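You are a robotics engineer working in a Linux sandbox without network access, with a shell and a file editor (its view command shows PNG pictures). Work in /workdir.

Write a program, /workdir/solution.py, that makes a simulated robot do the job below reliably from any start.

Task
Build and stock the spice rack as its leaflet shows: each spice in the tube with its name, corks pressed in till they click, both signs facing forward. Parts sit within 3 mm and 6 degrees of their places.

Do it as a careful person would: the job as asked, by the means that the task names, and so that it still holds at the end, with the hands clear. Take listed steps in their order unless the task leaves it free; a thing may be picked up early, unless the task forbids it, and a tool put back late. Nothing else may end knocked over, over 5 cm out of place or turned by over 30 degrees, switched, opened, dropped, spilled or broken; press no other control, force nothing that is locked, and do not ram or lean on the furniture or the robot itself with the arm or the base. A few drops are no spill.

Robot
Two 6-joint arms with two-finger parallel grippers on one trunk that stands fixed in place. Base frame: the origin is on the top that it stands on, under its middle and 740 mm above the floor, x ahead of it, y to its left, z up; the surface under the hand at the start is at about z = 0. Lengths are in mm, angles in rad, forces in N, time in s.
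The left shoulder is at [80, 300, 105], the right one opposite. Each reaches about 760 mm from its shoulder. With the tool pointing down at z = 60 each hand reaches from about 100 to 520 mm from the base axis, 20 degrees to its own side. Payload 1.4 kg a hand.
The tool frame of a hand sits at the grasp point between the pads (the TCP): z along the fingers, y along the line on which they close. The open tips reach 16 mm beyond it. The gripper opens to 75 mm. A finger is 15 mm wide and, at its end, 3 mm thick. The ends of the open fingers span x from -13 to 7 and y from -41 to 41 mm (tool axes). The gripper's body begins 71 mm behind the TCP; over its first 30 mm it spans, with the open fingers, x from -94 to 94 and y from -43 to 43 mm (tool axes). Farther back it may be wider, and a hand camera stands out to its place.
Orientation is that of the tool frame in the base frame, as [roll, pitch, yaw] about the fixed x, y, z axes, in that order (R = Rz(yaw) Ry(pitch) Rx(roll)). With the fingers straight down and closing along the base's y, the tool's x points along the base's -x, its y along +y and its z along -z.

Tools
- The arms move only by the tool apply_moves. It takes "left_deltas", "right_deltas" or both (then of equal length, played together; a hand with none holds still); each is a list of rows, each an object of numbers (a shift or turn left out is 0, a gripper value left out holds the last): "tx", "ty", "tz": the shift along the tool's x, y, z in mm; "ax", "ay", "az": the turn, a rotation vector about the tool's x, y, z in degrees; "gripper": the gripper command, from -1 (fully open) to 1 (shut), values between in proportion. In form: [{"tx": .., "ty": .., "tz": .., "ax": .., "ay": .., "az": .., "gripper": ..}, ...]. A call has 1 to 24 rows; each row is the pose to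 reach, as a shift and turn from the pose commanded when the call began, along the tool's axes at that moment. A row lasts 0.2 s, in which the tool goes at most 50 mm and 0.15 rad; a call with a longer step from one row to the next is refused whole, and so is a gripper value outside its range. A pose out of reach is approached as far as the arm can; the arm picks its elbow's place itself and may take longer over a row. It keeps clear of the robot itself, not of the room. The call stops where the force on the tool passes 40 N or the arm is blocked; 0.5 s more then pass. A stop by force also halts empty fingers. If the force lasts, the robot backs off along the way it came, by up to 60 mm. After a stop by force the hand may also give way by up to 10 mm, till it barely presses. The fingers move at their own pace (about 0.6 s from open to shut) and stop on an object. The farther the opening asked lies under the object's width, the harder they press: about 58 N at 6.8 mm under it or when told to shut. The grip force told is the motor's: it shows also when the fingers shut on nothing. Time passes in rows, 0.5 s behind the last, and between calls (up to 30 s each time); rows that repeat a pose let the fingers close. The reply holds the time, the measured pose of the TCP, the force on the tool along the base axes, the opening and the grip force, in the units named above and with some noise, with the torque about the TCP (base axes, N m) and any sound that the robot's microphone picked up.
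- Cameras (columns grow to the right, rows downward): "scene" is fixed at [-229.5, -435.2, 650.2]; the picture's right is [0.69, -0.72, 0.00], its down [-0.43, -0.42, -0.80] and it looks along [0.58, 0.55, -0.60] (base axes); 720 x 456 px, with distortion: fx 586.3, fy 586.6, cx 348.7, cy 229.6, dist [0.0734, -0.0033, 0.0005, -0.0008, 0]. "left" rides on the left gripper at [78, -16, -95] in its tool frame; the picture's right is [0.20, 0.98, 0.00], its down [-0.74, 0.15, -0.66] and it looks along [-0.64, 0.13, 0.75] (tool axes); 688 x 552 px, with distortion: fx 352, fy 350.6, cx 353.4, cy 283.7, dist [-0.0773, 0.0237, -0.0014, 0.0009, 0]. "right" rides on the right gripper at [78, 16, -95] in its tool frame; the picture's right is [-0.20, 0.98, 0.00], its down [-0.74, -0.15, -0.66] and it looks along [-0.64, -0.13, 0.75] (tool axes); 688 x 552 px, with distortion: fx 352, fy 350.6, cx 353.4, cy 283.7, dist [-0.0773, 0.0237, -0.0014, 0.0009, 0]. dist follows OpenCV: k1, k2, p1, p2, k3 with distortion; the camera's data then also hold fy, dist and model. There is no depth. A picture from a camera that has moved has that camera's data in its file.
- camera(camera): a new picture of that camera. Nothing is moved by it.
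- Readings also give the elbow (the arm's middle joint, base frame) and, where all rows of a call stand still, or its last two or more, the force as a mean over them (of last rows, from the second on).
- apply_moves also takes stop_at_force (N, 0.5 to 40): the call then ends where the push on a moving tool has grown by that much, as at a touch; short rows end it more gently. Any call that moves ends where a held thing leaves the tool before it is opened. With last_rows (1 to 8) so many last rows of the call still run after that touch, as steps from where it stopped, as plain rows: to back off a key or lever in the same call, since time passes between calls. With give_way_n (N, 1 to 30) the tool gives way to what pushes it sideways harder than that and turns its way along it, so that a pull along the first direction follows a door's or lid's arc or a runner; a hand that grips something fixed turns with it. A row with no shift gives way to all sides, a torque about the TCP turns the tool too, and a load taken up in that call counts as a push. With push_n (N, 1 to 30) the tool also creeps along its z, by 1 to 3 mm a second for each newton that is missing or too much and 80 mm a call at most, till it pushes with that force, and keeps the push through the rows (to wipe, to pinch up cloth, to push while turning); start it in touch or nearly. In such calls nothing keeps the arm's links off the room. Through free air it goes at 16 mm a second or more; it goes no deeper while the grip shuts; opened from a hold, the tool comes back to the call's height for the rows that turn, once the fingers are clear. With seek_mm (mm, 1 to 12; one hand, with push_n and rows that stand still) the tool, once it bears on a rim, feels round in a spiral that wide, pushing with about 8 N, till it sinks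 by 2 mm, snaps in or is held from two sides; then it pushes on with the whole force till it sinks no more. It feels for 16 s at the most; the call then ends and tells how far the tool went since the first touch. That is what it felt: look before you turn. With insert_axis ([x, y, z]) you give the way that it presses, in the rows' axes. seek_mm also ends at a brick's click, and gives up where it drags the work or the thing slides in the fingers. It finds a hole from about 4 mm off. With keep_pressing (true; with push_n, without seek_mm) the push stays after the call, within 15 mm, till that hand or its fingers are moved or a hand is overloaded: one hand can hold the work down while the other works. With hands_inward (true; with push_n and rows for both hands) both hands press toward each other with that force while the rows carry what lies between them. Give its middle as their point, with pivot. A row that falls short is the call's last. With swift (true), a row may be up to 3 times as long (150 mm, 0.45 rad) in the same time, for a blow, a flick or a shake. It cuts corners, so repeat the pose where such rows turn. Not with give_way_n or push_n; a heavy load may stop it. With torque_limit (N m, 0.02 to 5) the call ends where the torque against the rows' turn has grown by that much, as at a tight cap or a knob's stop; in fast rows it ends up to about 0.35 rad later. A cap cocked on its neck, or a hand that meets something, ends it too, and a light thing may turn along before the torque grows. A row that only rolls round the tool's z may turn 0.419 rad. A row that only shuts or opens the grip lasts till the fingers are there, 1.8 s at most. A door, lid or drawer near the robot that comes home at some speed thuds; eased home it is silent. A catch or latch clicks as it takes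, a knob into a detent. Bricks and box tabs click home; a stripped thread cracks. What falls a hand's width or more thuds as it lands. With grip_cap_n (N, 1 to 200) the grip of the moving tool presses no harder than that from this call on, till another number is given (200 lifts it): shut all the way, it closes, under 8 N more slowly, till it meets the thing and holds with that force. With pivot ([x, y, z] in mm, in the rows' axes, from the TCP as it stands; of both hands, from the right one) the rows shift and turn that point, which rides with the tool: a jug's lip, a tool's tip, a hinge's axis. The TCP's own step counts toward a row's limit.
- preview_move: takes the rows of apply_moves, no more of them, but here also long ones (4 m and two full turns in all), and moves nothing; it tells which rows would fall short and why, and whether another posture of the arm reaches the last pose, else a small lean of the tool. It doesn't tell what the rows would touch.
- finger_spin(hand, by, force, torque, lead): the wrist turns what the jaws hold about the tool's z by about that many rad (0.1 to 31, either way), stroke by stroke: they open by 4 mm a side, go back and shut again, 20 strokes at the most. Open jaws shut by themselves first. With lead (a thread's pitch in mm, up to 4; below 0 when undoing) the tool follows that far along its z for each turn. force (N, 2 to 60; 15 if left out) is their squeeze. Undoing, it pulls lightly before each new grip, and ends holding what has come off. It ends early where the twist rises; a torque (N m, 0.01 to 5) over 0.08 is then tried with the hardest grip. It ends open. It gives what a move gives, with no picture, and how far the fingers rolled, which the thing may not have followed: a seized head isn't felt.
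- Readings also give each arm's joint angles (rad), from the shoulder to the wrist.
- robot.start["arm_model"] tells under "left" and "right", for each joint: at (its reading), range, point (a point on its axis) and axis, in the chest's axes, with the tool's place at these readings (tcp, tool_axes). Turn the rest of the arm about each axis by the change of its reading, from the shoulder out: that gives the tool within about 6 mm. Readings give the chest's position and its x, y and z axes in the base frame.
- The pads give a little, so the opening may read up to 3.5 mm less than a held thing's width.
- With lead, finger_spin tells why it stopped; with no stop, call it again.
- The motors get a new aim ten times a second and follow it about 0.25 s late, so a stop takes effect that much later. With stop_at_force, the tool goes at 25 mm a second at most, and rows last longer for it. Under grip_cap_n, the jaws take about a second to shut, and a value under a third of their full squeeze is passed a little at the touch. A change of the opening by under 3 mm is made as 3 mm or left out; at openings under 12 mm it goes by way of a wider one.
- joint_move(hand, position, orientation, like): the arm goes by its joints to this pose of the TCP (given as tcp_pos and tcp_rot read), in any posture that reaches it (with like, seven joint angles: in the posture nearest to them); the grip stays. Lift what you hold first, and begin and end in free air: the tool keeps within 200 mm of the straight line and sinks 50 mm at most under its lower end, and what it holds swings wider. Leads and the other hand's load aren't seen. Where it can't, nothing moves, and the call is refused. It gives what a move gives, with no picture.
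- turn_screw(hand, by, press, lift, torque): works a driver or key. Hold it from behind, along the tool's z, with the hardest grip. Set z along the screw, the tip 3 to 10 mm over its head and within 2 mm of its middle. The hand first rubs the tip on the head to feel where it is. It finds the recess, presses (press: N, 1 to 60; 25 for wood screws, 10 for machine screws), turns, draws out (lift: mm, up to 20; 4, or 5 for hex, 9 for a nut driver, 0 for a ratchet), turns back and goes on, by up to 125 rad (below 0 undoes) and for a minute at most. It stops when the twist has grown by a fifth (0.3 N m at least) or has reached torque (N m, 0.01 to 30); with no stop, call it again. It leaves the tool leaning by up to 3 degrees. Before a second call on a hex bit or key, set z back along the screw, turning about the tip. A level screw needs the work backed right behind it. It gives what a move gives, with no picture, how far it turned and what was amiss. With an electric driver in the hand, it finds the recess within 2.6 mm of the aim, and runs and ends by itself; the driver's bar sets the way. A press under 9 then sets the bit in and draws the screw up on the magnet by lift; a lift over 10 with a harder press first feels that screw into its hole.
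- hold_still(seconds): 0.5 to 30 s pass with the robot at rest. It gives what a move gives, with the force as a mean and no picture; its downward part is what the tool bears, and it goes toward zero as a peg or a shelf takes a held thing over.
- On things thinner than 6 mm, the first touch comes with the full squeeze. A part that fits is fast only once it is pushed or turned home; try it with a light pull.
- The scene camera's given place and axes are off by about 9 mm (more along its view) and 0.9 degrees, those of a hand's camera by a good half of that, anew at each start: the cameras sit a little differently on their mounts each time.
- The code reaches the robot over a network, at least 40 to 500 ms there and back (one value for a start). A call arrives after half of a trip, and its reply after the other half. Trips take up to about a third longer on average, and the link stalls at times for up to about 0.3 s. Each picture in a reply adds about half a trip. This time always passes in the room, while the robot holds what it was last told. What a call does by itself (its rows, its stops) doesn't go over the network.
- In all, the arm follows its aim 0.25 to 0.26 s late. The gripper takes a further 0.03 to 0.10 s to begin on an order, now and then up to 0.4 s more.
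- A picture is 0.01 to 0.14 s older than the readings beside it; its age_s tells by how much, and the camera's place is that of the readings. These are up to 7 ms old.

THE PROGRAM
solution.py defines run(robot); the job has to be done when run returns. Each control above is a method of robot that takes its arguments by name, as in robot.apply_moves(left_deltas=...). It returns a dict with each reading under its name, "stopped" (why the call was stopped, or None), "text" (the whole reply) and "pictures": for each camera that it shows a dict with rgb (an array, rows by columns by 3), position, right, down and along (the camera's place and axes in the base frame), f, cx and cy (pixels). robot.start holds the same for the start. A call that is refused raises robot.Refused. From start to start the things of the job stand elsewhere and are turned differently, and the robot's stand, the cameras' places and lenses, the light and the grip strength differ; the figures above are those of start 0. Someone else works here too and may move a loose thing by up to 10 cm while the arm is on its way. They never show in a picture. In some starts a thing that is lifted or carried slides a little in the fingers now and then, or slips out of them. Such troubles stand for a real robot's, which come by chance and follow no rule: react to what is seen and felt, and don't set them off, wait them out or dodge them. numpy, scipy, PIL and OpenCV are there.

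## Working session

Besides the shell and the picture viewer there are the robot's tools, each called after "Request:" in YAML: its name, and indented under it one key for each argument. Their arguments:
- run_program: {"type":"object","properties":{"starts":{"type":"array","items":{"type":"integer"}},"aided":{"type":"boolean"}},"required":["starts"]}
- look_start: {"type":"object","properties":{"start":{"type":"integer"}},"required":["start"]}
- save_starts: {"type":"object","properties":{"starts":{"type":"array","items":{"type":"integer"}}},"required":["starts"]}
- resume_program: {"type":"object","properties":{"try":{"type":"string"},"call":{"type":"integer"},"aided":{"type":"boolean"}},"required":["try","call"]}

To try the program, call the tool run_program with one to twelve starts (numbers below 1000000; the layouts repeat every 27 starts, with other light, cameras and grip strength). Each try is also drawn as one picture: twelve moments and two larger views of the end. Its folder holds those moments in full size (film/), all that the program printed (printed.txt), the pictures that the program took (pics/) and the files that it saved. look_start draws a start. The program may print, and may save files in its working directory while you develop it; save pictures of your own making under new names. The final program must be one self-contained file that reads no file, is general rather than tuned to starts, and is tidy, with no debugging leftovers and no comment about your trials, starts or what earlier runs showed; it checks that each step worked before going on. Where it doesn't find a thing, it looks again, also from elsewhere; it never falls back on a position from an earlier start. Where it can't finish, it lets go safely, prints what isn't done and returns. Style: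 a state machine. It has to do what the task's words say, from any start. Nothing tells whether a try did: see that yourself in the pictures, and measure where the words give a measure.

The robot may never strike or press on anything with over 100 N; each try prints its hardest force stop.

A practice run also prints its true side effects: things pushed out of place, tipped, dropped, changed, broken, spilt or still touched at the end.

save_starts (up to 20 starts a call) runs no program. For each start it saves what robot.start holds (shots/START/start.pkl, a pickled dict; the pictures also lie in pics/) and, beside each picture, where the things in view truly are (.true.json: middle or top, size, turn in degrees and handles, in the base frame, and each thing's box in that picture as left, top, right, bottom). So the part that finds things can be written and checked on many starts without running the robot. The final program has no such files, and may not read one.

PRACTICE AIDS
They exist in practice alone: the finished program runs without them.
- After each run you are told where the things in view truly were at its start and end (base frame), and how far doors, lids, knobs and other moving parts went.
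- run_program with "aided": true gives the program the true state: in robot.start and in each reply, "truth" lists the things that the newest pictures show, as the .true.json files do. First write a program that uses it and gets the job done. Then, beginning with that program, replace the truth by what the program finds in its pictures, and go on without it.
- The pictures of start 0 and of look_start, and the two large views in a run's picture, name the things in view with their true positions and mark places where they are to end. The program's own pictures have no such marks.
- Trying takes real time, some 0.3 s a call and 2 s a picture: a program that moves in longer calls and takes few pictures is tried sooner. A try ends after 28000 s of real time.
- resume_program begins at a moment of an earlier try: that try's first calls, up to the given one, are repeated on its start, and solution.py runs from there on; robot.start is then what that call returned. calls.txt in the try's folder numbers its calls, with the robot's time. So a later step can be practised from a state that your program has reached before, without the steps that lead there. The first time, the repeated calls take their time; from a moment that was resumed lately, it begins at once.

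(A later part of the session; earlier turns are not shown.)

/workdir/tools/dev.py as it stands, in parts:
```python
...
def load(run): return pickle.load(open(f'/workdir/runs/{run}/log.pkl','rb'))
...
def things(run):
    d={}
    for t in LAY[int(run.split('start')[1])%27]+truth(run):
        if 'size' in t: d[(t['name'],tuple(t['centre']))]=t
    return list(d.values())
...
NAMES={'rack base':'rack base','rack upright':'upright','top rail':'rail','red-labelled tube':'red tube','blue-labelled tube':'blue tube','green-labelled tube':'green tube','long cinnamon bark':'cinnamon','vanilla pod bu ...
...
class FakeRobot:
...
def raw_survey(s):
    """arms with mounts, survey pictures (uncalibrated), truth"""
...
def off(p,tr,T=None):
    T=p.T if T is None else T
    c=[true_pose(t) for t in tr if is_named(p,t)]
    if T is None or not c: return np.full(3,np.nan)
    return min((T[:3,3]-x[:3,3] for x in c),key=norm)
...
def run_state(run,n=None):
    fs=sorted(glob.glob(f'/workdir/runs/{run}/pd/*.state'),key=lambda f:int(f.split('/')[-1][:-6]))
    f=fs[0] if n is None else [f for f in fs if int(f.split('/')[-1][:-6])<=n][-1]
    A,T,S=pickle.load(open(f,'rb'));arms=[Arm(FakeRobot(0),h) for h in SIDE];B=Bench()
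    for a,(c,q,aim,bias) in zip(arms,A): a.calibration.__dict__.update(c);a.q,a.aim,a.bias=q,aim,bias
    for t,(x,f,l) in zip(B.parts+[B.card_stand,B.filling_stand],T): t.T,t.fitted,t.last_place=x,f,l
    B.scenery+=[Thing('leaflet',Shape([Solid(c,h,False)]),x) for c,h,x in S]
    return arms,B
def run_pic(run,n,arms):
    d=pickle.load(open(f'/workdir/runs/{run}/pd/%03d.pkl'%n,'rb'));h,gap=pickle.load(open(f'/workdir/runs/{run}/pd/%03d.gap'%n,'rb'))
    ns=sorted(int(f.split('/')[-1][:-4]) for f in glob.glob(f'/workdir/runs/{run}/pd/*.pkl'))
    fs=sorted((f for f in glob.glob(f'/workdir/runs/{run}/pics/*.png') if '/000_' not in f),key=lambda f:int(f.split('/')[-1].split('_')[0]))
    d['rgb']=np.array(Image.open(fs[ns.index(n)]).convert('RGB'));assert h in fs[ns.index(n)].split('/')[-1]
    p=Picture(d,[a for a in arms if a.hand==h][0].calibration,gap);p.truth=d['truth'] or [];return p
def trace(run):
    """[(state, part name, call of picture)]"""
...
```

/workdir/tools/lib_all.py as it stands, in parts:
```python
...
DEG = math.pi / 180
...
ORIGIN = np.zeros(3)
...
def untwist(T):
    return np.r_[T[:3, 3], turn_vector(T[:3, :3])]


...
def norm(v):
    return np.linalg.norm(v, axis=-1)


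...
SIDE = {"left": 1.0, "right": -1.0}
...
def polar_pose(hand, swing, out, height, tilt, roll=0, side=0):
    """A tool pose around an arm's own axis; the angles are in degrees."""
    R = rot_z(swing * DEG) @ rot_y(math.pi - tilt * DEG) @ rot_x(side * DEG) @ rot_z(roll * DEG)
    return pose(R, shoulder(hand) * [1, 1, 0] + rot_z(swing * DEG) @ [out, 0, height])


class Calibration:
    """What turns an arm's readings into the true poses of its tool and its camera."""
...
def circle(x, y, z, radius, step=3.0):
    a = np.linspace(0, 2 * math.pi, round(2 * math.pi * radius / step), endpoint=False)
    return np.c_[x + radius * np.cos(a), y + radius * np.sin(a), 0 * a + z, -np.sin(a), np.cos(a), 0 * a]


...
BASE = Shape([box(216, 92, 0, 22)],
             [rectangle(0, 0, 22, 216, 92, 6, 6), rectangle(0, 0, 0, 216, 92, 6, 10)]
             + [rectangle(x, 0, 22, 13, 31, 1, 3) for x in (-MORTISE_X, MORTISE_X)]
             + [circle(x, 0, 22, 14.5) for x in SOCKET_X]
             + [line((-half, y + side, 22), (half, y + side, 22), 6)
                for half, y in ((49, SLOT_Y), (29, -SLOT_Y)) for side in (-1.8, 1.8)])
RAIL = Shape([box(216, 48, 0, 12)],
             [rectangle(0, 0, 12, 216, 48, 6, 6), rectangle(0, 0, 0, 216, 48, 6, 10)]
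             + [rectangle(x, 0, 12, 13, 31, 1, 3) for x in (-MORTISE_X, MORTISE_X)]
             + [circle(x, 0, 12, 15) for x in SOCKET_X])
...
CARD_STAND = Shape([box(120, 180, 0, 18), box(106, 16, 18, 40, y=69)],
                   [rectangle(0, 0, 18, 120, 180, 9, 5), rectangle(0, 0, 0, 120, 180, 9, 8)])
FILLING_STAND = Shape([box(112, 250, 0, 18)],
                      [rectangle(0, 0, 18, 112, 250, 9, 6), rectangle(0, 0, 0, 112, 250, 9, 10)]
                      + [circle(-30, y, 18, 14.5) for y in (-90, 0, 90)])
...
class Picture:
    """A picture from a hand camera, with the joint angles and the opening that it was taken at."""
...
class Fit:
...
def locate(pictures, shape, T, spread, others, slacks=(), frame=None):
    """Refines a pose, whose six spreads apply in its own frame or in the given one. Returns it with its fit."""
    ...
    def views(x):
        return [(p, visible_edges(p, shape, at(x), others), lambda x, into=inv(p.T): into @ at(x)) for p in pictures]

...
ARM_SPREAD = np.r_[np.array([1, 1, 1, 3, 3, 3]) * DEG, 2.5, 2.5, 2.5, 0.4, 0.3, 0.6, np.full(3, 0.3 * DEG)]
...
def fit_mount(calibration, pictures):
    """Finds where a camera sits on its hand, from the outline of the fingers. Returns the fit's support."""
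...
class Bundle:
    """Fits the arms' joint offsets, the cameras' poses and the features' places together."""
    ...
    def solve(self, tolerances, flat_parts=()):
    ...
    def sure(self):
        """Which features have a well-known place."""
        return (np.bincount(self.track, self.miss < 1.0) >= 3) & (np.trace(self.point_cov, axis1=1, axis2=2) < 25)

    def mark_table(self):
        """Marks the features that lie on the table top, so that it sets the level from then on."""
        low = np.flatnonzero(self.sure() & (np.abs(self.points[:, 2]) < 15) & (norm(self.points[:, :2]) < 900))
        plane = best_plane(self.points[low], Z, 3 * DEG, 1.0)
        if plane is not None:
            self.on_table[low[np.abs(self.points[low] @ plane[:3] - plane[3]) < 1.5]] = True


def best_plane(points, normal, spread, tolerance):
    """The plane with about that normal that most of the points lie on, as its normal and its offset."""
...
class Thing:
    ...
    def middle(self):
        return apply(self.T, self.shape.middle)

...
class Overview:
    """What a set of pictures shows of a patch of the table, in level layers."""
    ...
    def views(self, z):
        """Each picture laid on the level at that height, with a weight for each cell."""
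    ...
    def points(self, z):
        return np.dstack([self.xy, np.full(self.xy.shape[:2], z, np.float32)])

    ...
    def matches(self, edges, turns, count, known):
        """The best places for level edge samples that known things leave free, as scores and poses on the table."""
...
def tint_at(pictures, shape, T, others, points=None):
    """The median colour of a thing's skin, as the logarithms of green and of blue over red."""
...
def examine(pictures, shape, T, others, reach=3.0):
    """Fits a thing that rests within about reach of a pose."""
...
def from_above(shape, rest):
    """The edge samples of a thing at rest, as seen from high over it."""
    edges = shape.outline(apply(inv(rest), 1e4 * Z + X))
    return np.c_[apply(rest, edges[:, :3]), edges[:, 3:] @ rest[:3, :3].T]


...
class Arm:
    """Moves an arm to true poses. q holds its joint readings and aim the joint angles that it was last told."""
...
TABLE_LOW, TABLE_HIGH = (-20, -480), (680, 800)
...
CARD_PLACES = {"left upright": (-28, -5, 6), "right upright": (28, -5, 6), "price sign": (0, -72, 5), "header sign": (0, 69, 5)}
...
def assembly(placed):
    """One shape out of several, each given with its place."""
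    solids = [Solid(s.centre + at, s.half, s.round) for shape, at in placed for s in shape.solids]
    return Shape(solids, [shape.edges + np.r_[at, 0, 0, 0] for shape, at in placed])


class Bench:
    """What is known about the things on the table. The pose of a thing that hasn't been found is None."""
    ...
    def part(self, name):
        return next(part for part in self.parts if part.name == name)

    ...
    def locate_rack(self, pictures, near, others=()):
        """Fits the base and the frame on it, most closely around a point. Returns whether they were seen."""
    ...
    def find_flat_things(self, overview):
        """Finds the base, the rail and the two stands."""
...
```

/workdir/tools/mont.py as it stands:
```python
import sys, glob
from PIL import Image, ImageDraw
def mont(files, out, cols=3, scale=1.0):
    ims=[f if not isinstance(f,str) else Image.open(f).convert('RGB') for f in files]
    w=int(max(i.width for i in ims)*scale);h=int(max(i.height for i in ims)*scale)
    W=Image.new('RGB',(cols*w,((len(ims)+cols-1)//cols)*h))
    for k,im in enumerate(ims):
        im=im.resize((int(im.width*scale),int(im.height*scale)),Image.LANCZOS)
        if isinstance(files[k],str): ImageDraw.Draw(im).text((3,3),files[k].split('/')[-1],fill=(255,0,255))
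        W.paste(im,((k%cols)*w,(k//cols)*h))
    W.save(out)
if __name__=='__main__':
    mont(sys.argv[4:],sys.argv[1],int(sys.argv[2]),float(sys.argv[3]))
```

View /workdir/runs/014_start48/mk/346.jpg

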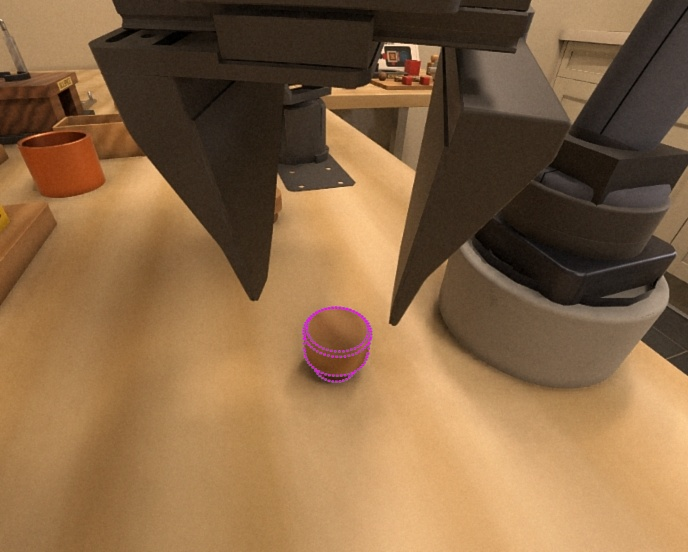

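```bash
cd /workdir; cat >> tools/dev.py <<'E'
def run_survey(run):
    """arms with mounts and the uncalibrated survey pictures of a dev run"""
    D=f'/workdir/runs/{run}';ns=sorted(int(f.split('/')[-1][:-4]) for f in glob.glob(D+'/pd/*.pkl'))
    fs=sorted((f for f in glob.glob(D+'/pics/*.png') if '/000_' not in f),key=lambda f:int(f.split('/')[-1].split('_')[0]))
    arms={h:Arm(FakeRobot(0),h) for h in SIDE};S=[];tr=[]
    for n,f in list(zip(ns,fs)):
        d=pickle.load(open(D+'/pd/%03d.pkl'%n,'rb'));d['rgb']=np.array(Image.open(f).convert('RGB'));h='left' if 'left' in f.split('/')[-1] else 'right'
        g=pickle.load(open(D+'/pd/%03d.gap'%n,'rb'))[1] if os.path.exists(D+'/pd/%03d.gap'%n) else None
        S.append((h,d,g));tr+=d['truth'] or []
        if sum(s[2] is not None for s in S)==24: break
    for h,a in arms.items():
        F=[s for s in S if s[0]==h and s[2] is None][-3:]
        T=polar_pose(h,25*SIDE[h],250,300,65)
        told=TOLD[h];a.calibration=Calibration(h,told)
        a.sup=fit_mount(a.calibration,[Picture(x[1],a.calibration,g) for x,g in zip(F,(75,37.5,7.5))])
    return list(arms.values()),[Picture(d,arms[h].calibration,g) for h,d,g in S if g is not None],list({(t['name'],tuple(t['centre'])):t for t in tr if 'size' in t}.values())
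TOLD={a.hand:a.calibration.told_mount for a in run_state('013_start40')[0]}
E
tools/py - <<'E'
from dev import *
for r in ('013_start40','014_start27','014_start48'): print([untwist(a.calibration.told_mount) for a in run_state(r)[0]])
arms,P,tr=run_survey('014_start43')
print([a.sup for a in arms])
b=Bundle(P);b.solve((30,20,10,6,3,2,1,.7));b.mark_table();b.solve((3,1.5,.7))
print(len(b.points),(b.miss<1).mean(),b.on_table.sum())
B=Bench();ov=Overview(P,TABLE_LOW,TABLE_HIGH)
stocked = assembly([(CARD_STAND, ORIGIN)] + [(B.part(name).shape, at) for name, at in CARD_PLACES.items()])
for thing, shape in ((B.base, BASE), (B.card_stand, stocked), (B.filling_stand, FILLING_STAND),(B.part("top rail"), RAIL)):
    others = B.things(thing)
    places = ov.matches(from_above(shape, np.eye(4)), 2 if shape in (BASE, RAIL) else 1, 5, others)
    seen = [(score, examine(P, shape, T, others)) for score, T in places]
    print(thing.name,[('%.2f %.2f'%(s,e.support),e.T[:2,3].round(),round(math.degrees(math.atan2(e.T[1,0],e.T[0,0])))) for s,e in seen])
    score, best = max(seen, key=lambda pair: pair[0] * pair[1].support);thing.T=best.T
print([(t['name'],t['centre'],t['yaw']) for t in tr if t['name'] in NAMES])
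E
```

```text
[array([ 77.3 , -16.03, -95.41,  -0.6 ,  -0.49,   1.3 ]), array([ 78.04,  16.59, -95.39,  -0.52,  -0.63,   1.69])]
[array([ 77.08, -16.34, -95.59,  -0.6 ,  -0.49,   1.3 ]), array([ 77.9 ,  16.89, -95.16,  -0.51,  -0.63,   1.69])]
[array([ 76.93, -16.54, -95.32,  -0.6 ,  -0.49,   1.3 ]), array([ 78.08,  16.35, -95.58,  -0.52,  -0.63,   1.69])]
[0.8518036080020362, 0.8639064043957905]
942 0.8495955510616785 26
rack base [('0.09 0.30', array([351., 413.]), 86), ('0.06 0.26', array([354., 460.]), 85), ('0.06 0.21', array([213., 719.]), 8), ('0.06 0.26', array([452.,  15.]), -1), ('0.06 0.24', array([358.,  26.]), 89)]
card stand [('0.08 0.24', array([ 641., -320.]), 169), ('0.08 0.21', array([ 75., 620.]), 90), ('0.07 0.26', array([ 506., -288.]), 180), ('0.07 0.28', array([ 506., -277.]), 179), ('0.07 0.41', array([331., 216.]), -90)]
filling stand [('0.12 0.36', array([283., 622.]), -91), ('0.08 0.27', array([191., 624.]), -91), ('0.08 0.26', array([159., 695.]), 9), ('0.07 0.24', array([224., 688.]), -73), ('0.07 0.20', array([366., 615.]), -97)]
top rail [('0.15 0.36', array([128., 442.]), 170), ('0.08 0.24', array([177., 433.]), 169), ('0.08 0.26', array([ 394., -296.]), 3), ('0.08 0.25', array([419., 401.]), 166), ('0.08 0.20', array([133., 640.]), 90)]
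[('rack base', [358.0, 416.0, 11.0], -93.0), ('top rail', [130.0, 438.0, 6.0], 170.0), ('rack upright', [327.0, 243.0, 42.0], -90.0), ('rack upright', [327.0, 187.0, 42.0], -90.0), ('long cinnamon bark', [377.0, 599.0, 45.0], -90.0), ('blue-labelled tube', [120.0, 609.0, 53.0], 42.0), ('vanilla pod bundle', [287.0, 599.0, 47.0], -90.0), ('green-labelled tube', [125.0, 673.0, 53.0], -178.0), ('header sign', [401.0, 215.0, 90.0], -90.0), ('price sign', [260.0, 215.0, 23.0], -90.0), ('cork stopper', [174.0, 213.0, 13.0], 47.0), ('cork stopper', [116.0, 100.0, 13.0], 14.0), ('red-labelled tube', [214.0, 709.0, 53.0], -53.0), ('lemongrass stalk', [197.0, 599.0, 47.0], -90.0), ('cork stopper', [132.0, 349.0, 13.0], 50.0)]
```

```bash
cd /workdir; python - <<'E'
import glob,re,collections
import numpy as np
np.set_printoptions(precision=1,suppress=True,linewidth=200)
D=collections.defaultdict(list)
for f in sorted(glob.glob('runs/01[34]*/trace.txt')):
    st=None
    for l in open(f):
        if l[0].isupper(): st=l.split()[0]
        m=re.match(r'\s+sits:(.*?) +sup (\S+) n +(\d+) \[(.*)\]',l)
        if m:
            n=m[1];n='cork' if 'cork' in n else 'tube' if 'tube' in n else 'upright' if 'upright' in n else n
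            D[st,n].append([float(m[2]),int(m[3])]+[float(x) for x in m[4].split()])
for k,v in sorted(D.items()):
    v=np.array(v);print(k,len(v),'sup',np.percentile(v[:,0],[0,10,50]).round(2).tolist(),'n',np.percentile(v[:,1],[0,50]),'max|d|',np.abs(v[:,2:]).max(0),'z mean %.1f'%v[:,4].mean())
print(np.array(D['CHECK','header sign']));print(np.array(D['INSPECT','header sign']))
E
```

```text
('CHECK', 'cinnamon') 4 sup [0.43, 0.44, 0.52] n [28.  29.5] max|d| [3.6 1.1 0.3 1.6 4.6 0. ] z mean -0.2
('CHECK', 'cork') 10 sup [0.66, 0.67, 0.76] n [148. 154.] max|d| [0.7 0.9 0.7 0.6 0.2 0. ] z mean -0.2
('CHECK', 'header sign') 2 sup [0.0, 0.07, 0.35] n [ 0. 28.] max|d| [0.1 0.6 0.8 2.4 0.1 0. ] z mean 0.4
('CHECK', 'lemongrass') 4 sup [0.28, 0.31, 0.5] n [30.  33.5] max|d| [3.5 3.2 0.8 5.7 5.6 0. ] z mean -0.5
('CHECK', 'price sign') 2 sup [0.84, 0.84, 0.86] n [69. 69.] max|d| [1.1 0.3 0.3 0.5 0.3 0. ] z mean 0.1
('CHECK', 'top rail') 4 sup [0.75, 0.75, 0.8] n [186.  193.5] max|d| [0.4 0.1 0.5 0.4 0.4 0. ] z mean -0.2
('CHECK', 'tube') 12 sup [0.6, 0.64, 0.68] n [ 96.  103.5] max|d| [0.7 0.7 1.2 0.8 0.6 0. ] z mean 0.5
('CHECK', 'upright') 8 sup [0.67, 0.69, 0.72] n [86.  98.5] max|d| [0.5 0.3 0.7 1.  0.9 0. ] z mean 0.1
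('CHECK', 'vanilla') 4 sup [0.56, 0.57, 0.6] n [27.  31.5] max|d| [3.4 1.6 0.3 1.8 1.8 0. ] z mean -0.0
('INSPECT', 'cinnamon') 6 sup [0.44, 0.46, 0.59] n [10.  27.5] max|d| [2.6 2.7 0.8 3.5 2.5 0. ] z mean 0.1
('INSPECT', 'cork') 18 sup [0.0, 0.0, 0.73] n [  0.  131.5] max|d| [0.7 0.6 0.8 0.7 0.7 0. ] z mean -0.1
('INSPECT', 'header sign') 6 sup [0.0, 0.23, 0.68] n [ 0.  72.5] max|d| [0.6 0.4 1.5 1.9 1.  0. ] z mean 0.2
('INSPECT', 'lemongrass') 6 sup [0.0, 0.2, 0.54] n [ 0.  28.5] max|d| [3.1 3.6 1.2 3.3 1.6 0. ] z mean 0.2
('INSPECT', 'price sign') 6 sup [0.54, 0.56, 0.73] n [38.  58.5] max|d| [0.8 0.9 2.2 1.2 0.5 0. ] z mean 0.9
('INSPECT', 'top rail') 6 sup [0.66, 0.68, 0.76] n [121.  180.5] max|d| [0.3 0.5 0.3 0.6 0.3 0. ] z mean -0.0
('INSPECT', 'tube') 18 sup [0.64, 0.76, 0.84] n [ 5.  48.5] max|d| [0.5 0.5 1.2 0.8 0.5 0. ] z mean 0.3
('INSPECT', 'upright') 12 sup [0.0, 0.0, 0.79] n [ 0. 30.] max|d| [0.1 0.2 0.3 0.4 0.2 0. ] z mean 0.0
('INSPECT', 'vanilla') 6 sup [0.38, 0.4, 0.46] n [26. 35.] max|d| [3.4 4.9 0.8 2.7 2.2 0. ] z mean 0.4
[[ 0.   0.   0.   0.   0.   0.   0.   0. ]
 [ 0.7 56.   0.1  0.6  0.8  2.4  0.1  0. ]]
[[ 0.7 79.   0.3  0.4  1.5 -1.9 -0.5  0. ]
 [ 0.8 66.  -0.6  0.3  1.2 -1.4 -0.1  0. ]
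 [ 0.   0.   0.   0.   0.   0.   0.   0. ]
 [ 0.8 97.  -0.2 -0.3 -0.1  1.5 -0.2  0. ]
 [ 0.7 94.   0.  -0.2 -1.2  1.6  1.   0. ]
 [ 0.5  6.   0.  -0.  -0.   0.1  0.1  0. ]]
```

```bash
cd /workdir; tools/py - <<'E'
from dev import *
arms,P,tr=run_survey('014_start43')
b=Bundle(P);b.solve((30,20,10,6,3,2,1,.7))
def show():
    for k in (0,1): print('    ',(b.x[15*k:15*k+15]*ARM_SPREAD*([57.3]*6+[1]*6+[57.3]*3)).round(1))
    pts=b.points[b.sure()];print(len(pts),np.histogram(pts[:,2],np.arange(-40,42,4))[0])
show()
print(np.bincount(b.seen_in,b.miss<1).astype(int))
b.mark_table();print(b.points[b.on_table].round())
b.solve((3,1.5,.7));show()
ov=Overview(P,TABLE_LOW,TABLE_HIGH)
t=0;w=0
for im,wt in ov.views(0): t=t+im*wt[...,None];w=w+wt
im=(t/(w[...,None]+1e-3)).astype(np.uint8).transpose(1,0,2)[::-1,::-1]
pts=b.points[b.sure()]
im=cv2.resize(im,None,fx=2,fy=2)
for p in pts:
    if abs(p[2])<25: cv2.circle(im,(int((800-p[1])/1.25),int((680-p[0])/1.25)),2,(0,255,0) if abs(p[2])<2 else (255,0,0) if p[2]>0 else (0,0,255),-1)
Image.fromarray(im).save('/workdir/view/a.png')
E
```

```text
     [ 1.   0.5 -0.3  0.9  2.9 -1.8  0.2 -0.1  0.1  0.1  0.1 -0.2 -0.2 -0.2 -0.1]
     [-0.6  0.5 -0.8 -0.  -2.   1.1 -0.2  0.1 -0.1  0.7  0.2 -0.2  0.1 -0.2 -0.2]
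756 [ 0  0  0  0  0  0  0  0  7 21  3 12 11 24 20 31 19 18 11 15]
[ 18  60 155 105  63  87  60 300 342  69  88  65 164   6 146 171 296 162 276 158  89 187 204  29]
[[ 309.  394.   12.]
 [ 448.  297.   14.]
 [ 460.   -4.   14.]
 [ 308.  420.   11.]
 [ 313.  452.   11.]
 [ 315.  491.   12.]
 [ 460.   -4.   14.]
 [ 458.    6.   13.]
 [ 459.   21.   14.]
 [ 310.  409.   13.]
 [ 310.  401.   13.]
 [ 312.  431.   13.]
 [ 309.  387.   12.]
 [ 345.  104.   13.]
 [ 389.  102.   12.]
 [ 462. -127.   13.]
 [ 462. -127.   13.]
 [ 457.   26.   14.]
 [ 459. -276.   14.]
 [ 459. -281.   13.]
 [ 175.  204.   11.]
 [ 460.   11.   15.]
 [  -6.  -58.    7.]
 [  38. -210.    7.]
 [  10.  -80.    6.]
 [  42.  -99.    6.]]
     [  1.1   0.6  -0.4   1.    2.9  -1.8   0.2   0.7 -11.3   0.    0.1   0.3  -0.2  -0.1  -0.1]
     [ -0.6   0.5  -0.4  -0.3  -2.    1.1  -0.2  -0.7 -11.6   0.8   0.3   0.1   0.2  -0.2  -0.2]
765 [ 0  0  0  0  0  7 20  2  7 13 25 23 29 21 18 12 14 16 15 16]
```

View /workdir/view/a.png

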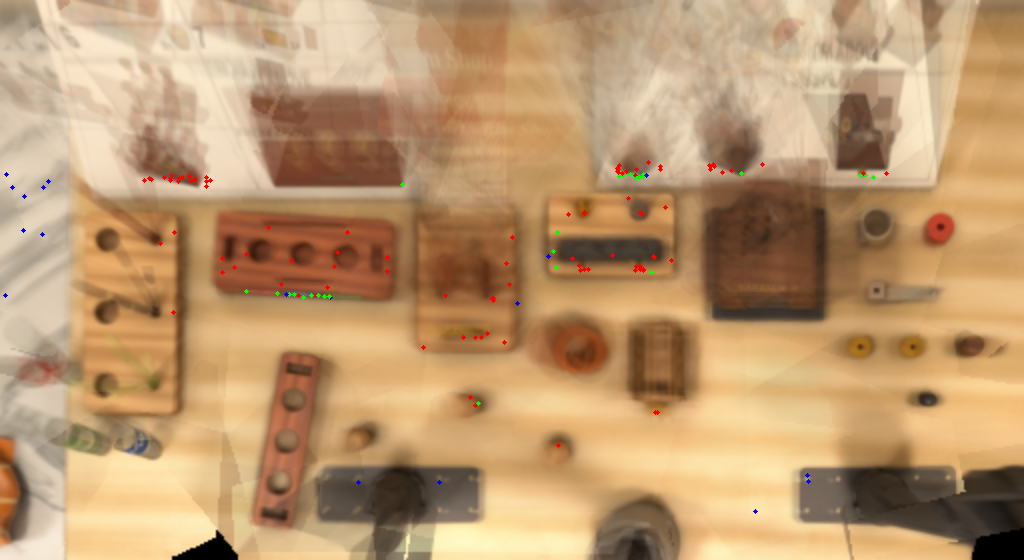

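```bash
cd /workdir; cat tools/par; cat > tools/lev.py <<'E'
from dev import *
def get(s):
    return run_survey(s) if '_' in s else raw_survey(int(s))
for s in sys.argv[1:]:
    arms,P,tr=get(s)
    b=Bundle(P);b.solve((30,20,10,6,3,2,1,.7))
    low=np.flatnonzero(b.sure() & (np.abs(b.points[:, 2]) < 15) & (norm(b.points[:, :2]) < 900))
    pl=best_plane(b.points[low],Z,3*DEG,1.0)
    txt=''
    if pl is not None:
        d=b.points[low]@pl[:3]-pl[3];txt='plane z %.1f tilt %.1f on %d below %d'%((pl[3]-pl[:2]@[250,150])/pl[2],math.degrees(math.acos(pl[2])),(abs(d)<1.5).sum(),(d<-2.5).sum())
    B=Bench();B.find_flat_things(Overview(P,TABLE_LOW,TABLE_HIGH))
    flat=[B.base,B.part('top rail'),B.card_stand,B.filling_stand]
    ok=''.join('x' if t.T is None else '.' for t in flat)
    z0=b.x[[8,23]]*2.5
    b.solve((3,3,2,2,1.5,1,1,.7,.7,.7),[t for t in flat if t.T is not None])
    print(s,txt,ok,z0,b.x[[8,23]]*2.5,off(B.base,tr),off(flat[1],tr),flush=True)
E
tools/par tools/lev.py 0 1 2 3 4 5 6 7 8 9 10 11 12 13 14 15 16 19 21 23 013_start40 013_start51 014_start27 014_start30 014_start38 014_start43 014_start46 014_start48
```

```text
#!/bin/bash
# par script args... : splits args over two processes
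s=$1; shift; A=(); B=(); i=0
for a in "$@"; do if ((i++%2)); then B+=($a); else A+=($a); fi; done
/workdir/tools/build.sh
export OMP_NUM_THREADS=1 OPENBLAS_NUM_THREADS=1 PYTHONDONTWRITEBYTECODE=1 PYTHONPATH=$PYTHONPATH:/workdir/tools
python $s ${A[@]} > /tmp/a.txt 2>&1 & python $s ${B[@]} > /tmp/b.txt 2>&1; wait; sort -s -n -k1,1 /tmp/a.txt /tmp/b.txt
0 plane z 2.6 tilt 1.2 on 249 below 1 .... [-0.17  0.17] [-0.47  0.61] [ 0.32 -0.01 -1.32] [-0.82 -0.38  2.25]
Traceback (most recent call last):
  File "/workdir/tools/lev.py", line 5, in <module>
    arms,P,tr=get(s)
              ~~~^^^
  File "/workdir/tools/lev.py", line 3, in get
    return run_survey(s) if '_' in s else raw_survey(int(s))
                                          ~~~~~~~~~~^^^^^^^^
  File "/workdir/tools/dev.py", line 120, in raw_survey
    for n,k,o in load(run)[1]:
                 ~~~~^^^^^
  File "/workdir/tools/dev.py", line 8, in load
    def load(run): return pickle.load(open(f'/workdir/runs/{run}/log.pkl','rb'))
                                      ~~~~^^^^^^^^^^^^^^^^^^^^^^^^^^^^^^^^^^^^^
FileNotFoundError: [Errno 2] No such file or directory: '/workdir/runs/012_start19/log.pkl'
1 plane z -1.4 tilt 0.8 on 137 below 3 .... [ 0.71 -0.71] [ 0.74 -0.65] [ 1.2   0.55 -1.7 ] [0.58 0.57 0.47]
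2 plane z 0.6 tilt 1.0 on 169 below 3 .... [-0.45  0.46] [-0.19  1.04] [-0.14  1.58 -2.22] [-0.56  1.24  0.74]
3 plane z 11.8 tilt 0.5 on 29 below 13 .... [ 2.18 -2.17] [ 0.44 -0.91] [-0.76 -0.73  2.36] [-1.1  -0.65  0.11]
4 plane z 1.0 tilt 0.7 on 291 below 4 .... [ 0.35 -0.35] [ 0.18 -0.23] [ 1.5   0.35 -1.89] [0.2  0.39 0.32]
5 plane z 13.2 tilt 2.2 on 34 below 17 .... [-0.68  0.68] [-1.45  1.41] [-0.13  0.35 -1.16] [-1.13  0.27 -1.22]
6 plane z 12.1 tilt 1.2 on 31 below 30 .... [ 0.02 -0.01] [-0.01  0.74] [ 1.74  0.97 -1.48] [ 0.38  0.35 -0.47]
7 plane z 1.1 tilt 1.0 on 165 below 2 .... [ 0.07 -0.07] [0.22 0.44] [ 0.23 -0.13 -1.59] [-0.43  0.29  0.86]
8 plane z 2.3 tilt 1.2 on 304 below 1 .... [ 0.01 -0.  ] [-0.11  0.23] [-0.06  0.34 -1.71] [-1.31  0.3   1.74]
9 plane z -0.1 tilt 0.6 on 94 below 5 .... [-0.79  0.79] [-0.86 -0.07] [ 0.46  0.39 -2.72] [ 0.27  1.58 -1.29]
10 plane z 2.1 tilt 1.4 on 100 below 5 .... [-0.1  0.1] [0.06 0.48] [-0.66 -0.15 -0.8 ] [-1.16 -0.99  1.61]
11 plane z 2.9 tilt 0.3 on 91 below 3 .... [ 0.39 -0.37] [0.22 0.1 ] [ 1.46  0.46 -0.3 ] [-0.1   0.11  0.78]
12 plane z 1.5 tilt 0.6 on 260 below 3 .... [-0.22  0.22] [-0.29  1.33] [ 0.3  -0.38 -0.47] [-0.24 -0.53  1.09]
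013_start40 plane z 1.1 tilt 0.7 on 249 below 2 .... [ 0.17 -0.17] [0.26 1.56] [ 0.36  1.71 -0.36] [0.23 1.49 1.17]
13 plane z -0.2 tilt 0.8 on 169 below 5 .... [-0.82  0.82] [-0.46  1.89] [ 0.16  0.45 -1.31] [-0.08  0.11  0.03]
14 plane z 12.4 tilt 1.8 on 54 below 18 .... [-0.85  0.87] [-0.72  2.14] [-0.94 -0.37 -1.36] [-1.81  0.28  1.77]
014_start27 plane z 2.5 tilt 1.4 on 201 below 2 .... [-0.24  0.25] [-0.07  1.  ] [ 0.7   0.28 -2.13] [-0.58 -0.17  1.33]
014_start38 plane z -1.8 tilt 0.7 on 98 below 0 .... [-0.39  0.41] [-0.44  0.89] [ 1.28  0.86 -1.16] [-0.5   0.5   0.16]
014_start46 plane z 1.7 tilt 1.0 on 165 below 9 .... [-0.12  0.13] [0.1  1.89] [ 0.12 -1.09 -0.38] [-0.12 -1.27  1.78]
15 plane z 1.4 tilt 0.9 on 333 below 5 .... [ 0.21 -0.21] [0.14 0.27] [ 0.15 -0.74 -0.81] [-0.26 -0.88  0.59]
16  .... [-0.49  0.49] [-0.67  0.77] [-0.61  1.26 -1.22] [-2.78  2.31  1.99]
21 plane z 1.7 tilt 1.2 on 306 below 4 .... [ 0.04 -0.03] [-0.01  0.47] [-0.34  0.64 -0.79] [-1.41  0.23  1.57]
```

```bash
cd /workdir; python - <<'E'
import glob,re,collections
import numpy as np
np.set_printoptions(precision=2,suppress=True,linewidth=200)
D=collections.defaultdict(list)
for f in sorted(glob.glob('runs/01[34]*/trace.txt')):
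    st=None;k=0
    for l in open(f):
        m=re.match(r'([A-Z_]+) #\d+ t\d+ r\d+ ([a-z ]+?)( [lr]-?\d+\(.*|$)',l)
        if m: st,n=m[1],m[2];n='cork' if 'cork' in n else 'tube' if 'tube' in n else 'upright' if 'upright' in n else n
        if 'pic' in l: k=0
        m=re.match(r'\s+(spot|look_at_grip|locate_rack|tube_sway) +sup (\S+) n +(\d+) \[(.*)\]',l)
        if m:
            k+=1
            if k==2 and m[1] in('spot','look_at_grip'): continue
            D[m[1],n].append([float(m[2]),int(m[3])]+[float(x) for x in m[4].split()])
for k,v in sorted(D.items()):
    v=np.array(v);print(k,len(v),'sup',np.percentile(v[:,0],[0,10,50]).round(2).tolist(),'n',np.percentile(v[:,1],[0,50]),'rms',np.sqrt((v[:,2:]**2).mean(0)).round(1))
E
```

```text
('locate_rack', 'cinnamon') 14 sup [0.69, 0.71, 0.76] n [178.  318.5] rms [1.2 0.5 0.4 0.1 0.1 0.1]
('locate_rack', 'cork') 62 sup [0.65, 0.67, 0.73] n [168. 297.] rms [0.6 0.7 0.3 0.1 0.1 0.2]
('locate_rack', 'header sign') 23 sup [0.23, 0.45, 0.57] n [23. 82.] rms [1.1 0.9 0.7 0.  0.  0.3]
('locate_rack', 'lemongrass') 14 sup [0.7, 0.71, 0.75] n [169. 276.] rms [0.8 0.9 0.2 0.  0.1 0.1]
('locate_rack', 'price sign') 103 sup [0.59, 0.63, 0.65] n [299. 354.] rms [0.9 0.9 0.3 0.1 0.  0.2]
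('locate_rack', 'top rail') 15 sup [0.69, 0.72, 0.81] n [30. 48.] rms [0.6 0.8 0.5 0.1 0.1 0.2]
('locate_rack', 'tube') 44 sup [0.41, 0.67, 0.73] n [ 22.  375.5] rms [0.7 0.7 0.3 0.1 0.1 0.2]
('locate_rack', 'upright') 30 sup [0.66, 0.72, 0.86] n [168. 201.] rms [0.8 1.  0.5 0.1 0.1 0.2]
('locate_rack', 'vanilla') 14 sup [0.71, 0.72, 0.76] n [236.  354.5] rms [0.4 0.5 0.2 0.1 0.  0.1]
('look_at_grip', 'cinnamon') 16 sup [0.7, 0.78, 0.83] n [24. 53.] rms [0.7 0.2 0.2 0.1 0.1 0. ]
('look_at_grip', 'cork') 69 sup [0.39, 0.62, 0.78] n [62. 78.] rms [0.5 0.2 0.2 0.1 0.3 0. ]
('look_at_grip', 'header sign') 21 sup [0.71, 0.76, 0.85] n [25. 32.] rms [0.6 0.1 0.2 0.1 0.1 0.1]
('look_at_grip', 'lemongrass') 16 sup [0.72, 0.74, 0.82] n [24. 54.] rms [0.6 0.2 0.2 0.1 0.1 0. ]
('look_at_grip', 'price sign') 106 sup [0.71, 0.78, 0.82] n [36. 70.] rms [0.2 0.1 0.3 0.1 0.  0.1]
('look_at_grip', 'top rail') 17 sup [0.67, 0.71, 0.77] n [160. 169.] rms [0.5 0.2 0.3 0.2 0.1 0.1]
('look_at_grip', 'tube') 50 sup [0.56, 0.74, 0.79] n [ 52. 142.] rms [0.8 0.2 0.4 0.1 0.2 0.1]
('look_at_grip', 'upright') 34 sup [0.51, 0.58, 0.69] n [23. 53.] rms [0.7 0.2 0.2 0.1 0.1 0.1]
('look_at_grip', 'vanilla') 16 sup [0.38, 0.43, 0.59] n [37.  70.5] rms [1.3 0.3 0.3 0.1 0.2 0.1]
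('spot', 'cinnamon') 6 sup [0.7, 0.74, 0.8] n [63. 63.] rms [1.  0.9 0.7 0.2 0.1 0. ]
('spot', 'cork') 18 sup [0.36, 0.4, 0.74] n [104.  152.5] rms [1.4 2.3 2.  0.1 0.2 0. ]
('spot', 'header sign') 4 sup [0.66, 0.68, 0.72] n [79.  88.5] rms [1.6 0.8 0.7 0.1 0.4 0.4]
('spot', 'lemongrass') 6 sup [0.72, 0.74, 0.76] n [65. 67.] rms [1.4 1.3 0.7 0.1 0.2 0. ]
('spot', 'price sign') 5 sup [0.71, 0.72, 0.77] n [60. 69.] rms [1.5 1.6 1.1 0.1 0.  0.3]
('spot', 'rack base') 1 sup [0.81, 0.81, 0.81] n [289. 289.] rms [1.6 0.  0.3 0.2 0.7 0.3]
('spot', 'top rail') 6 sup [0.82, 0.82, 0.84] n [185.  193.5] rms [1.1 2.  1.2 0.3 0.4 0.1]
('spot', 'tube') 19 sup [0.27, 0.63, 0.75] n [137. 199.] rms [1.4 1.5 1.7 0.4 0.3 0. ]
('spot', 'upright') 12 sup [0.58, 0.62, 0.71] n [96.  98.5] rms [2.  1.  0.9 0.2 0.1 1.4]
('spot', 'vanilla') 6 sup [0.49, 0.5, 0.57] n [ 65. 111.] rms [1.2 1.  0.9 0.3 0.2 0. ]
('tube_sway', 'cinnamon') 8 sup [0.6, 0.63, 0.68] n [66. 69.] rms [0.2 0.1 0.  0.2 0.2 0. ]
('tube_sway', 'cork') 28 sup [0.48, 0.49, 0.67] n [23.  60.5] rms [0.1 0.1 0.  0.4 0.3 0. ]
('tube_sway', 'lemongrass') 8 sup [0.59, 0.62, 0.67] n [66. 73.] rms [0.1 0.1 0.  0.2 0.2 0. ]
('tube_sway', 'vanilla') 8 sup [0.58, 0.62, 0.68] n [67.  75.5] rms [0.3 0.2 0.  0.2 0.4 0. ]
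```

View /workdir/runs/013_start51/mk/145.jpg

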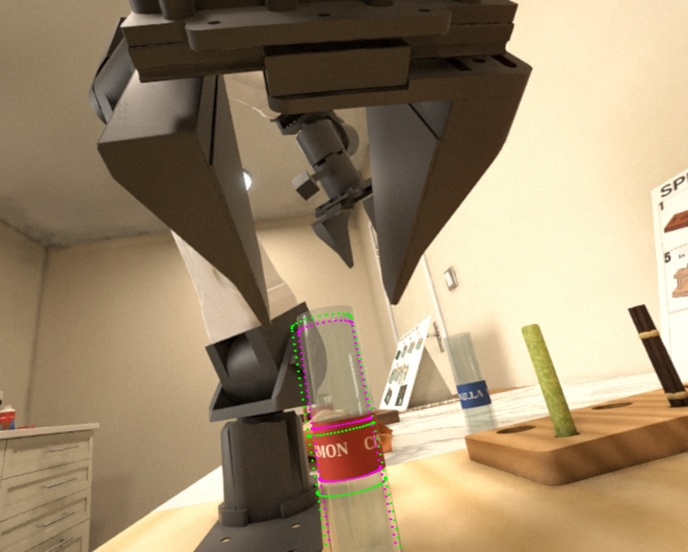

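```bash
cd /workdir; cat > tools/weak.py <<'E'
import glob,re,sys
from PIL import Image,ImageDraw
pat,who,name,thr=sys.argv[1:5];out=[]
for f in sorted(glob.glob(f'runs/{pat}*/trace.txt')):
    k=0;n=''
    for l in open(f):
        m=re.match(r'([A-Z_]+) #\d+ t\d+ r\d+ ([a-z ]+?)( [lr]-?\d+\(.*|$)',l)
        if m: st,n=m[1],m[2]
        if l.startswith('   pic'): k=0;pic=int(l.split()[1])
        m=re.match(r'\s+(\S+.*?) +sup (\S+) n +(\d+) \[(.*)\]',l)
        if m and m[1].startswith(who):
            k+=1
            if k==1 and name in n and float(m[2])<float(thr): out.append((f[:-9]+'mk/%03d.jpg'%pic,f.split('/')[1][:3]+f.split('start')[1][:-10]+' %d %s %s'%(pic,n[:10],m[2])));print(out[-1][1],l.strip())
out=out[:12];W=Image.new('RGB',(340*min(4,max(1,len(out))),300*((len(out)+3)//4)))
for i,(f,t) in enumerate(out):
    im=Image.open(f).crop((170,130,510,430));ImageDraw.Draw(im).text((3,3),t,fill=(0,255,255));W.paste(im,(340*(i%4),300*(i//4)))
W.save(sys.argv[5] if len(sys.argv)>5 else 'view/a.png')
E
python tools/weak.py 01[34] spot cork .55 view/a.png;python tools/weak.py 01[34] look_at_grip vanilla .52 view/b.png;python tools/weak.py 01[34] look_at_grip cork .55 view/c.png; python - <<'E'
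from PIL import Image
ims=[Image.open(f'/workdir/view/{c}.png') for c in 'abc']
W=Image.new('RGB',(1360,900))
for i,im in enumerate(ims): W.paste(im.crop((0,0,1360,300)),(0,300*i))
W.save('/workdir/view/a.png')
E
```

```text
01340 303 cork of th 0.36 spot         sup 0.36 n 104 [ 0.  -4.7  0.3 -0.  -0.1  0. ]
01340 339 cork of th 0.40 spot         sup 0.40 n 104 [ 1.6 -4.2  0.3 -0.  -0.1  0. ]
01340 368 cork of th 0.39 spot         sup 0.39 n 104 [ 0.4 -2.6  0.2 -0.1 -0.   0. ]
01351 313 cork of th 0.50 spot         sup 0.50 n 105 [ 0.6 -1.4  0.3 -0.1 -0.1  0. ]
01351 392 cork of th 0.51 spot         sup 0.51 n 104 [-0.2 -1.3  0.1 -0.  -0.1  0. ]
01340 261 vanilla 0.42 look_at_grip sup 0.42 n  57 [ 2.   0.6  0.1  0.   0.1 -0. ]
01340 263 vanilla 0.44 look_at_grip sup 0.44 n  55 [-3.7 -0.5 -0.1  0.2 -0.1 -0.1]
01351 269 vanilla 0.51 look_at_grip sup 0.51 n  56 [-0.1 -0.4  0.   0.2  0.1 -0.1]
01351 271 vanilla 0.38 look_at_grip sup 0.38 n  53 [-1.8  0.3 -0.2  0.  -0.  -0. ]
01427 287 vanilla 0.50 look_at_grip sup 0.50 n 103 [ 1.6 -0.1  0.2 -0.   0.1  0. ]
01340 311 cork of th 0.39 look_at_grip sup 0.39 n  65 [-1.4  0.4 -0.  -0.1 -0.2 -0. ]
01340 346 cork of th 0.46 look_at_grip sup 0.46 n  66 [-1.6 -0.2 -0.1  0.  -0.2  0. ]
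01340 375 cork of th 0.41 look_at_grip sup 0.41 n  63 [-0.1  0.4  0.1 -0.  -0.1 -0. ]
01438 387 cork of th 0.44 look_at_grip sup 0.44 n  84 [ 0.3 -0.1 -0.2 -0.  -0.4  0. ]
```

View /workdir/view/a.png

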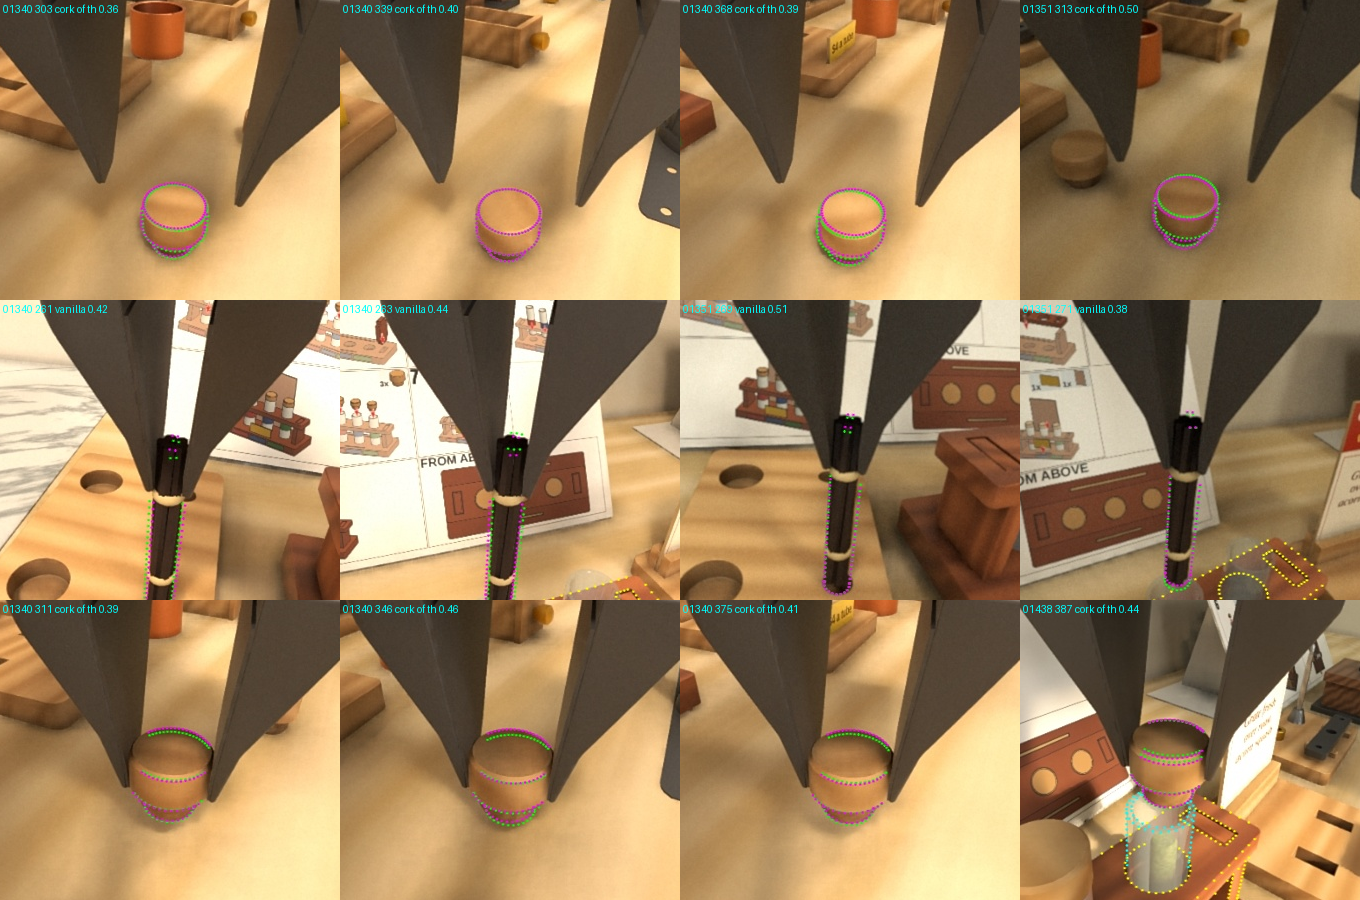

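```bash
cd /workdir; cat > tools/sit.py <<'E'
from dev import *
import collections
D=collections.defaultdict(list)
for run in sys.argv[1:]:
    tr=trace(run)
    for st,name,n in tr:
        if st not in('CHECK','INSPECT'): continue
        arms,B=run_state(run,n+1);p=run_pic(run,n,arms);B.locate_rack([p],B.base.middle())
        for part in B.parts[1:]:
            if not (part.fitted and (part.name==name or part.step==5) or not part.fitted and part.host.fitted and part.step<=B.part(name).step+1): continue
            T0=B.base.T@part.seat;loose=part.step==5
            spread = np.array([3, 3, 1.5, 3 * DEG, 3 * DEG, 0] if loose else [1, 1, 2.5, 1.5 * DEG, 1.5 * DEG, 0])
            T,fit=locate([p],part.shape,T0,spread,B.things(part),(6,3))
            if fit.count<20: continue
            k=part.name if loose else part.name.split()[0] if part.step==6 else part.name.split()[-1] if part.step<7 else part.name
            D[k,part.fitted].append((fit.support,*tint_at([p],part.shape,T,B.things(part))))
for k in sorted(D):
    v=np.array(D[k]);print(k,len(v),'sup',np.percentile(v[:,0],[0,10,50,90,100]),'tint',np.percentile(v[:,1],[5,50,95]),np.percentile(v[:,2],[5,50,95]))
E
tools/py tools/sit.py 014_start27 014_start30 014_start38 014_start48
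```

```text
('cinnamon', False) 12 sup [0.21 0.22 0.32 0.47 0.61] tint [-0.5  -0.17 -0.1 ] [-0.9  -0.36 -0.26]
('cinnamon', True) 21 sup [0.28 0.37 0.58 0.73 0.98] tint [-0.28 -0.2  -0.12] [-0.51 -0.4  -0.29]
('cork', False) 47 sup [0.06 0.22 0.29 0.38 0.47] tint [-0.3  -0.19 -0.07] [-0.64 -0.45 -0.21]
('cork', True) 10 sup [0.66 0.67 0.76 0.8  0.81] tint [-0.38 -0.32 -0.29] [-0.92 -0.83 -0.79]
('header sign', False) 2 sup [0.11 0.11 0.12 0.12 0.12] tint [-0.1  -0.08 -0.05] [-0.28 -0.24 -0.2 ]
('header sign', True) 5 sup [0.67 0.68 0.72 0.8  0.82] tint [-0.35 -0.26 -0.19] [-0.63 -0.49 -0.43]
('lemongrass', False) 12 sup [0.25 0.25 0.37 0.46 0.47] tint [-0.53 -0.14 -0.09] [-1.06 -0.33 -0.26]
('lemongrass', True) 16 sup [0.29 0.42 0.61 0.69 0.71] tint [-0.14 -0.08 -0.05] [-0.48 -0.4  -0.27]
('price sign', False) 10 sup [0.1  0.24 0.41 0.48 0.53] tint [-0.61 -0.54 -0.52] [-1.08 -0.92 -0.86]
('price sign', True) 2 sup [0.84 0.84 0.86 0.87 0.88] tint [-0.27 -0.25 -0.23] [-1.05 -1.   -0.95]
('rail', False) 8 sup [0.25 0.27 0.32 0.36 0.36] tint [-0.32 -0.22 -0.19] [-0.82 -0.62 -0.54]
('rail', True) 4 sup [0.75 0.75 0.8  0.85 0.85] tint [-0.61 -0.55 -0.52] [-1.11 -0.99 -0.94]
('tube', False) 24 sup [0.18 0.22 0.29 0.35 0.36] tint [-0.69  0.    0.  ] [-1.23  0.    0.  ]
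('tube', True) 12 sup [0.58 0.65 0.67 0.71 0.72] tint [-1.11  0.13  0.47] [-1.51 -0.39  0.59]
('upright', False) 1 sup [0.32 0.32 0.32 0.32 0.32] tint [-0.2 -0.2 -0.2] [-0.56 -0.56 -0.56]
('upright', True) 8 sup [0.66 0.69 0.73 0.75 0.76] tint [-0.56 -0.48 -0.36] [-1.   -0.93 -0.7 ]
('vanilla', False) 12 sup [0.19 0.34 0.41 0.47 0.53] tint [-0.32 -0.14 -0.09] [-0.58 -0.33 -0.24]
('vanilla', True) 19 sup [0.38 0.42 0.56 0.7  0.86] tint [-0.19 -0.12 -0.06] [-0.38 -0.27 -0.17]
```

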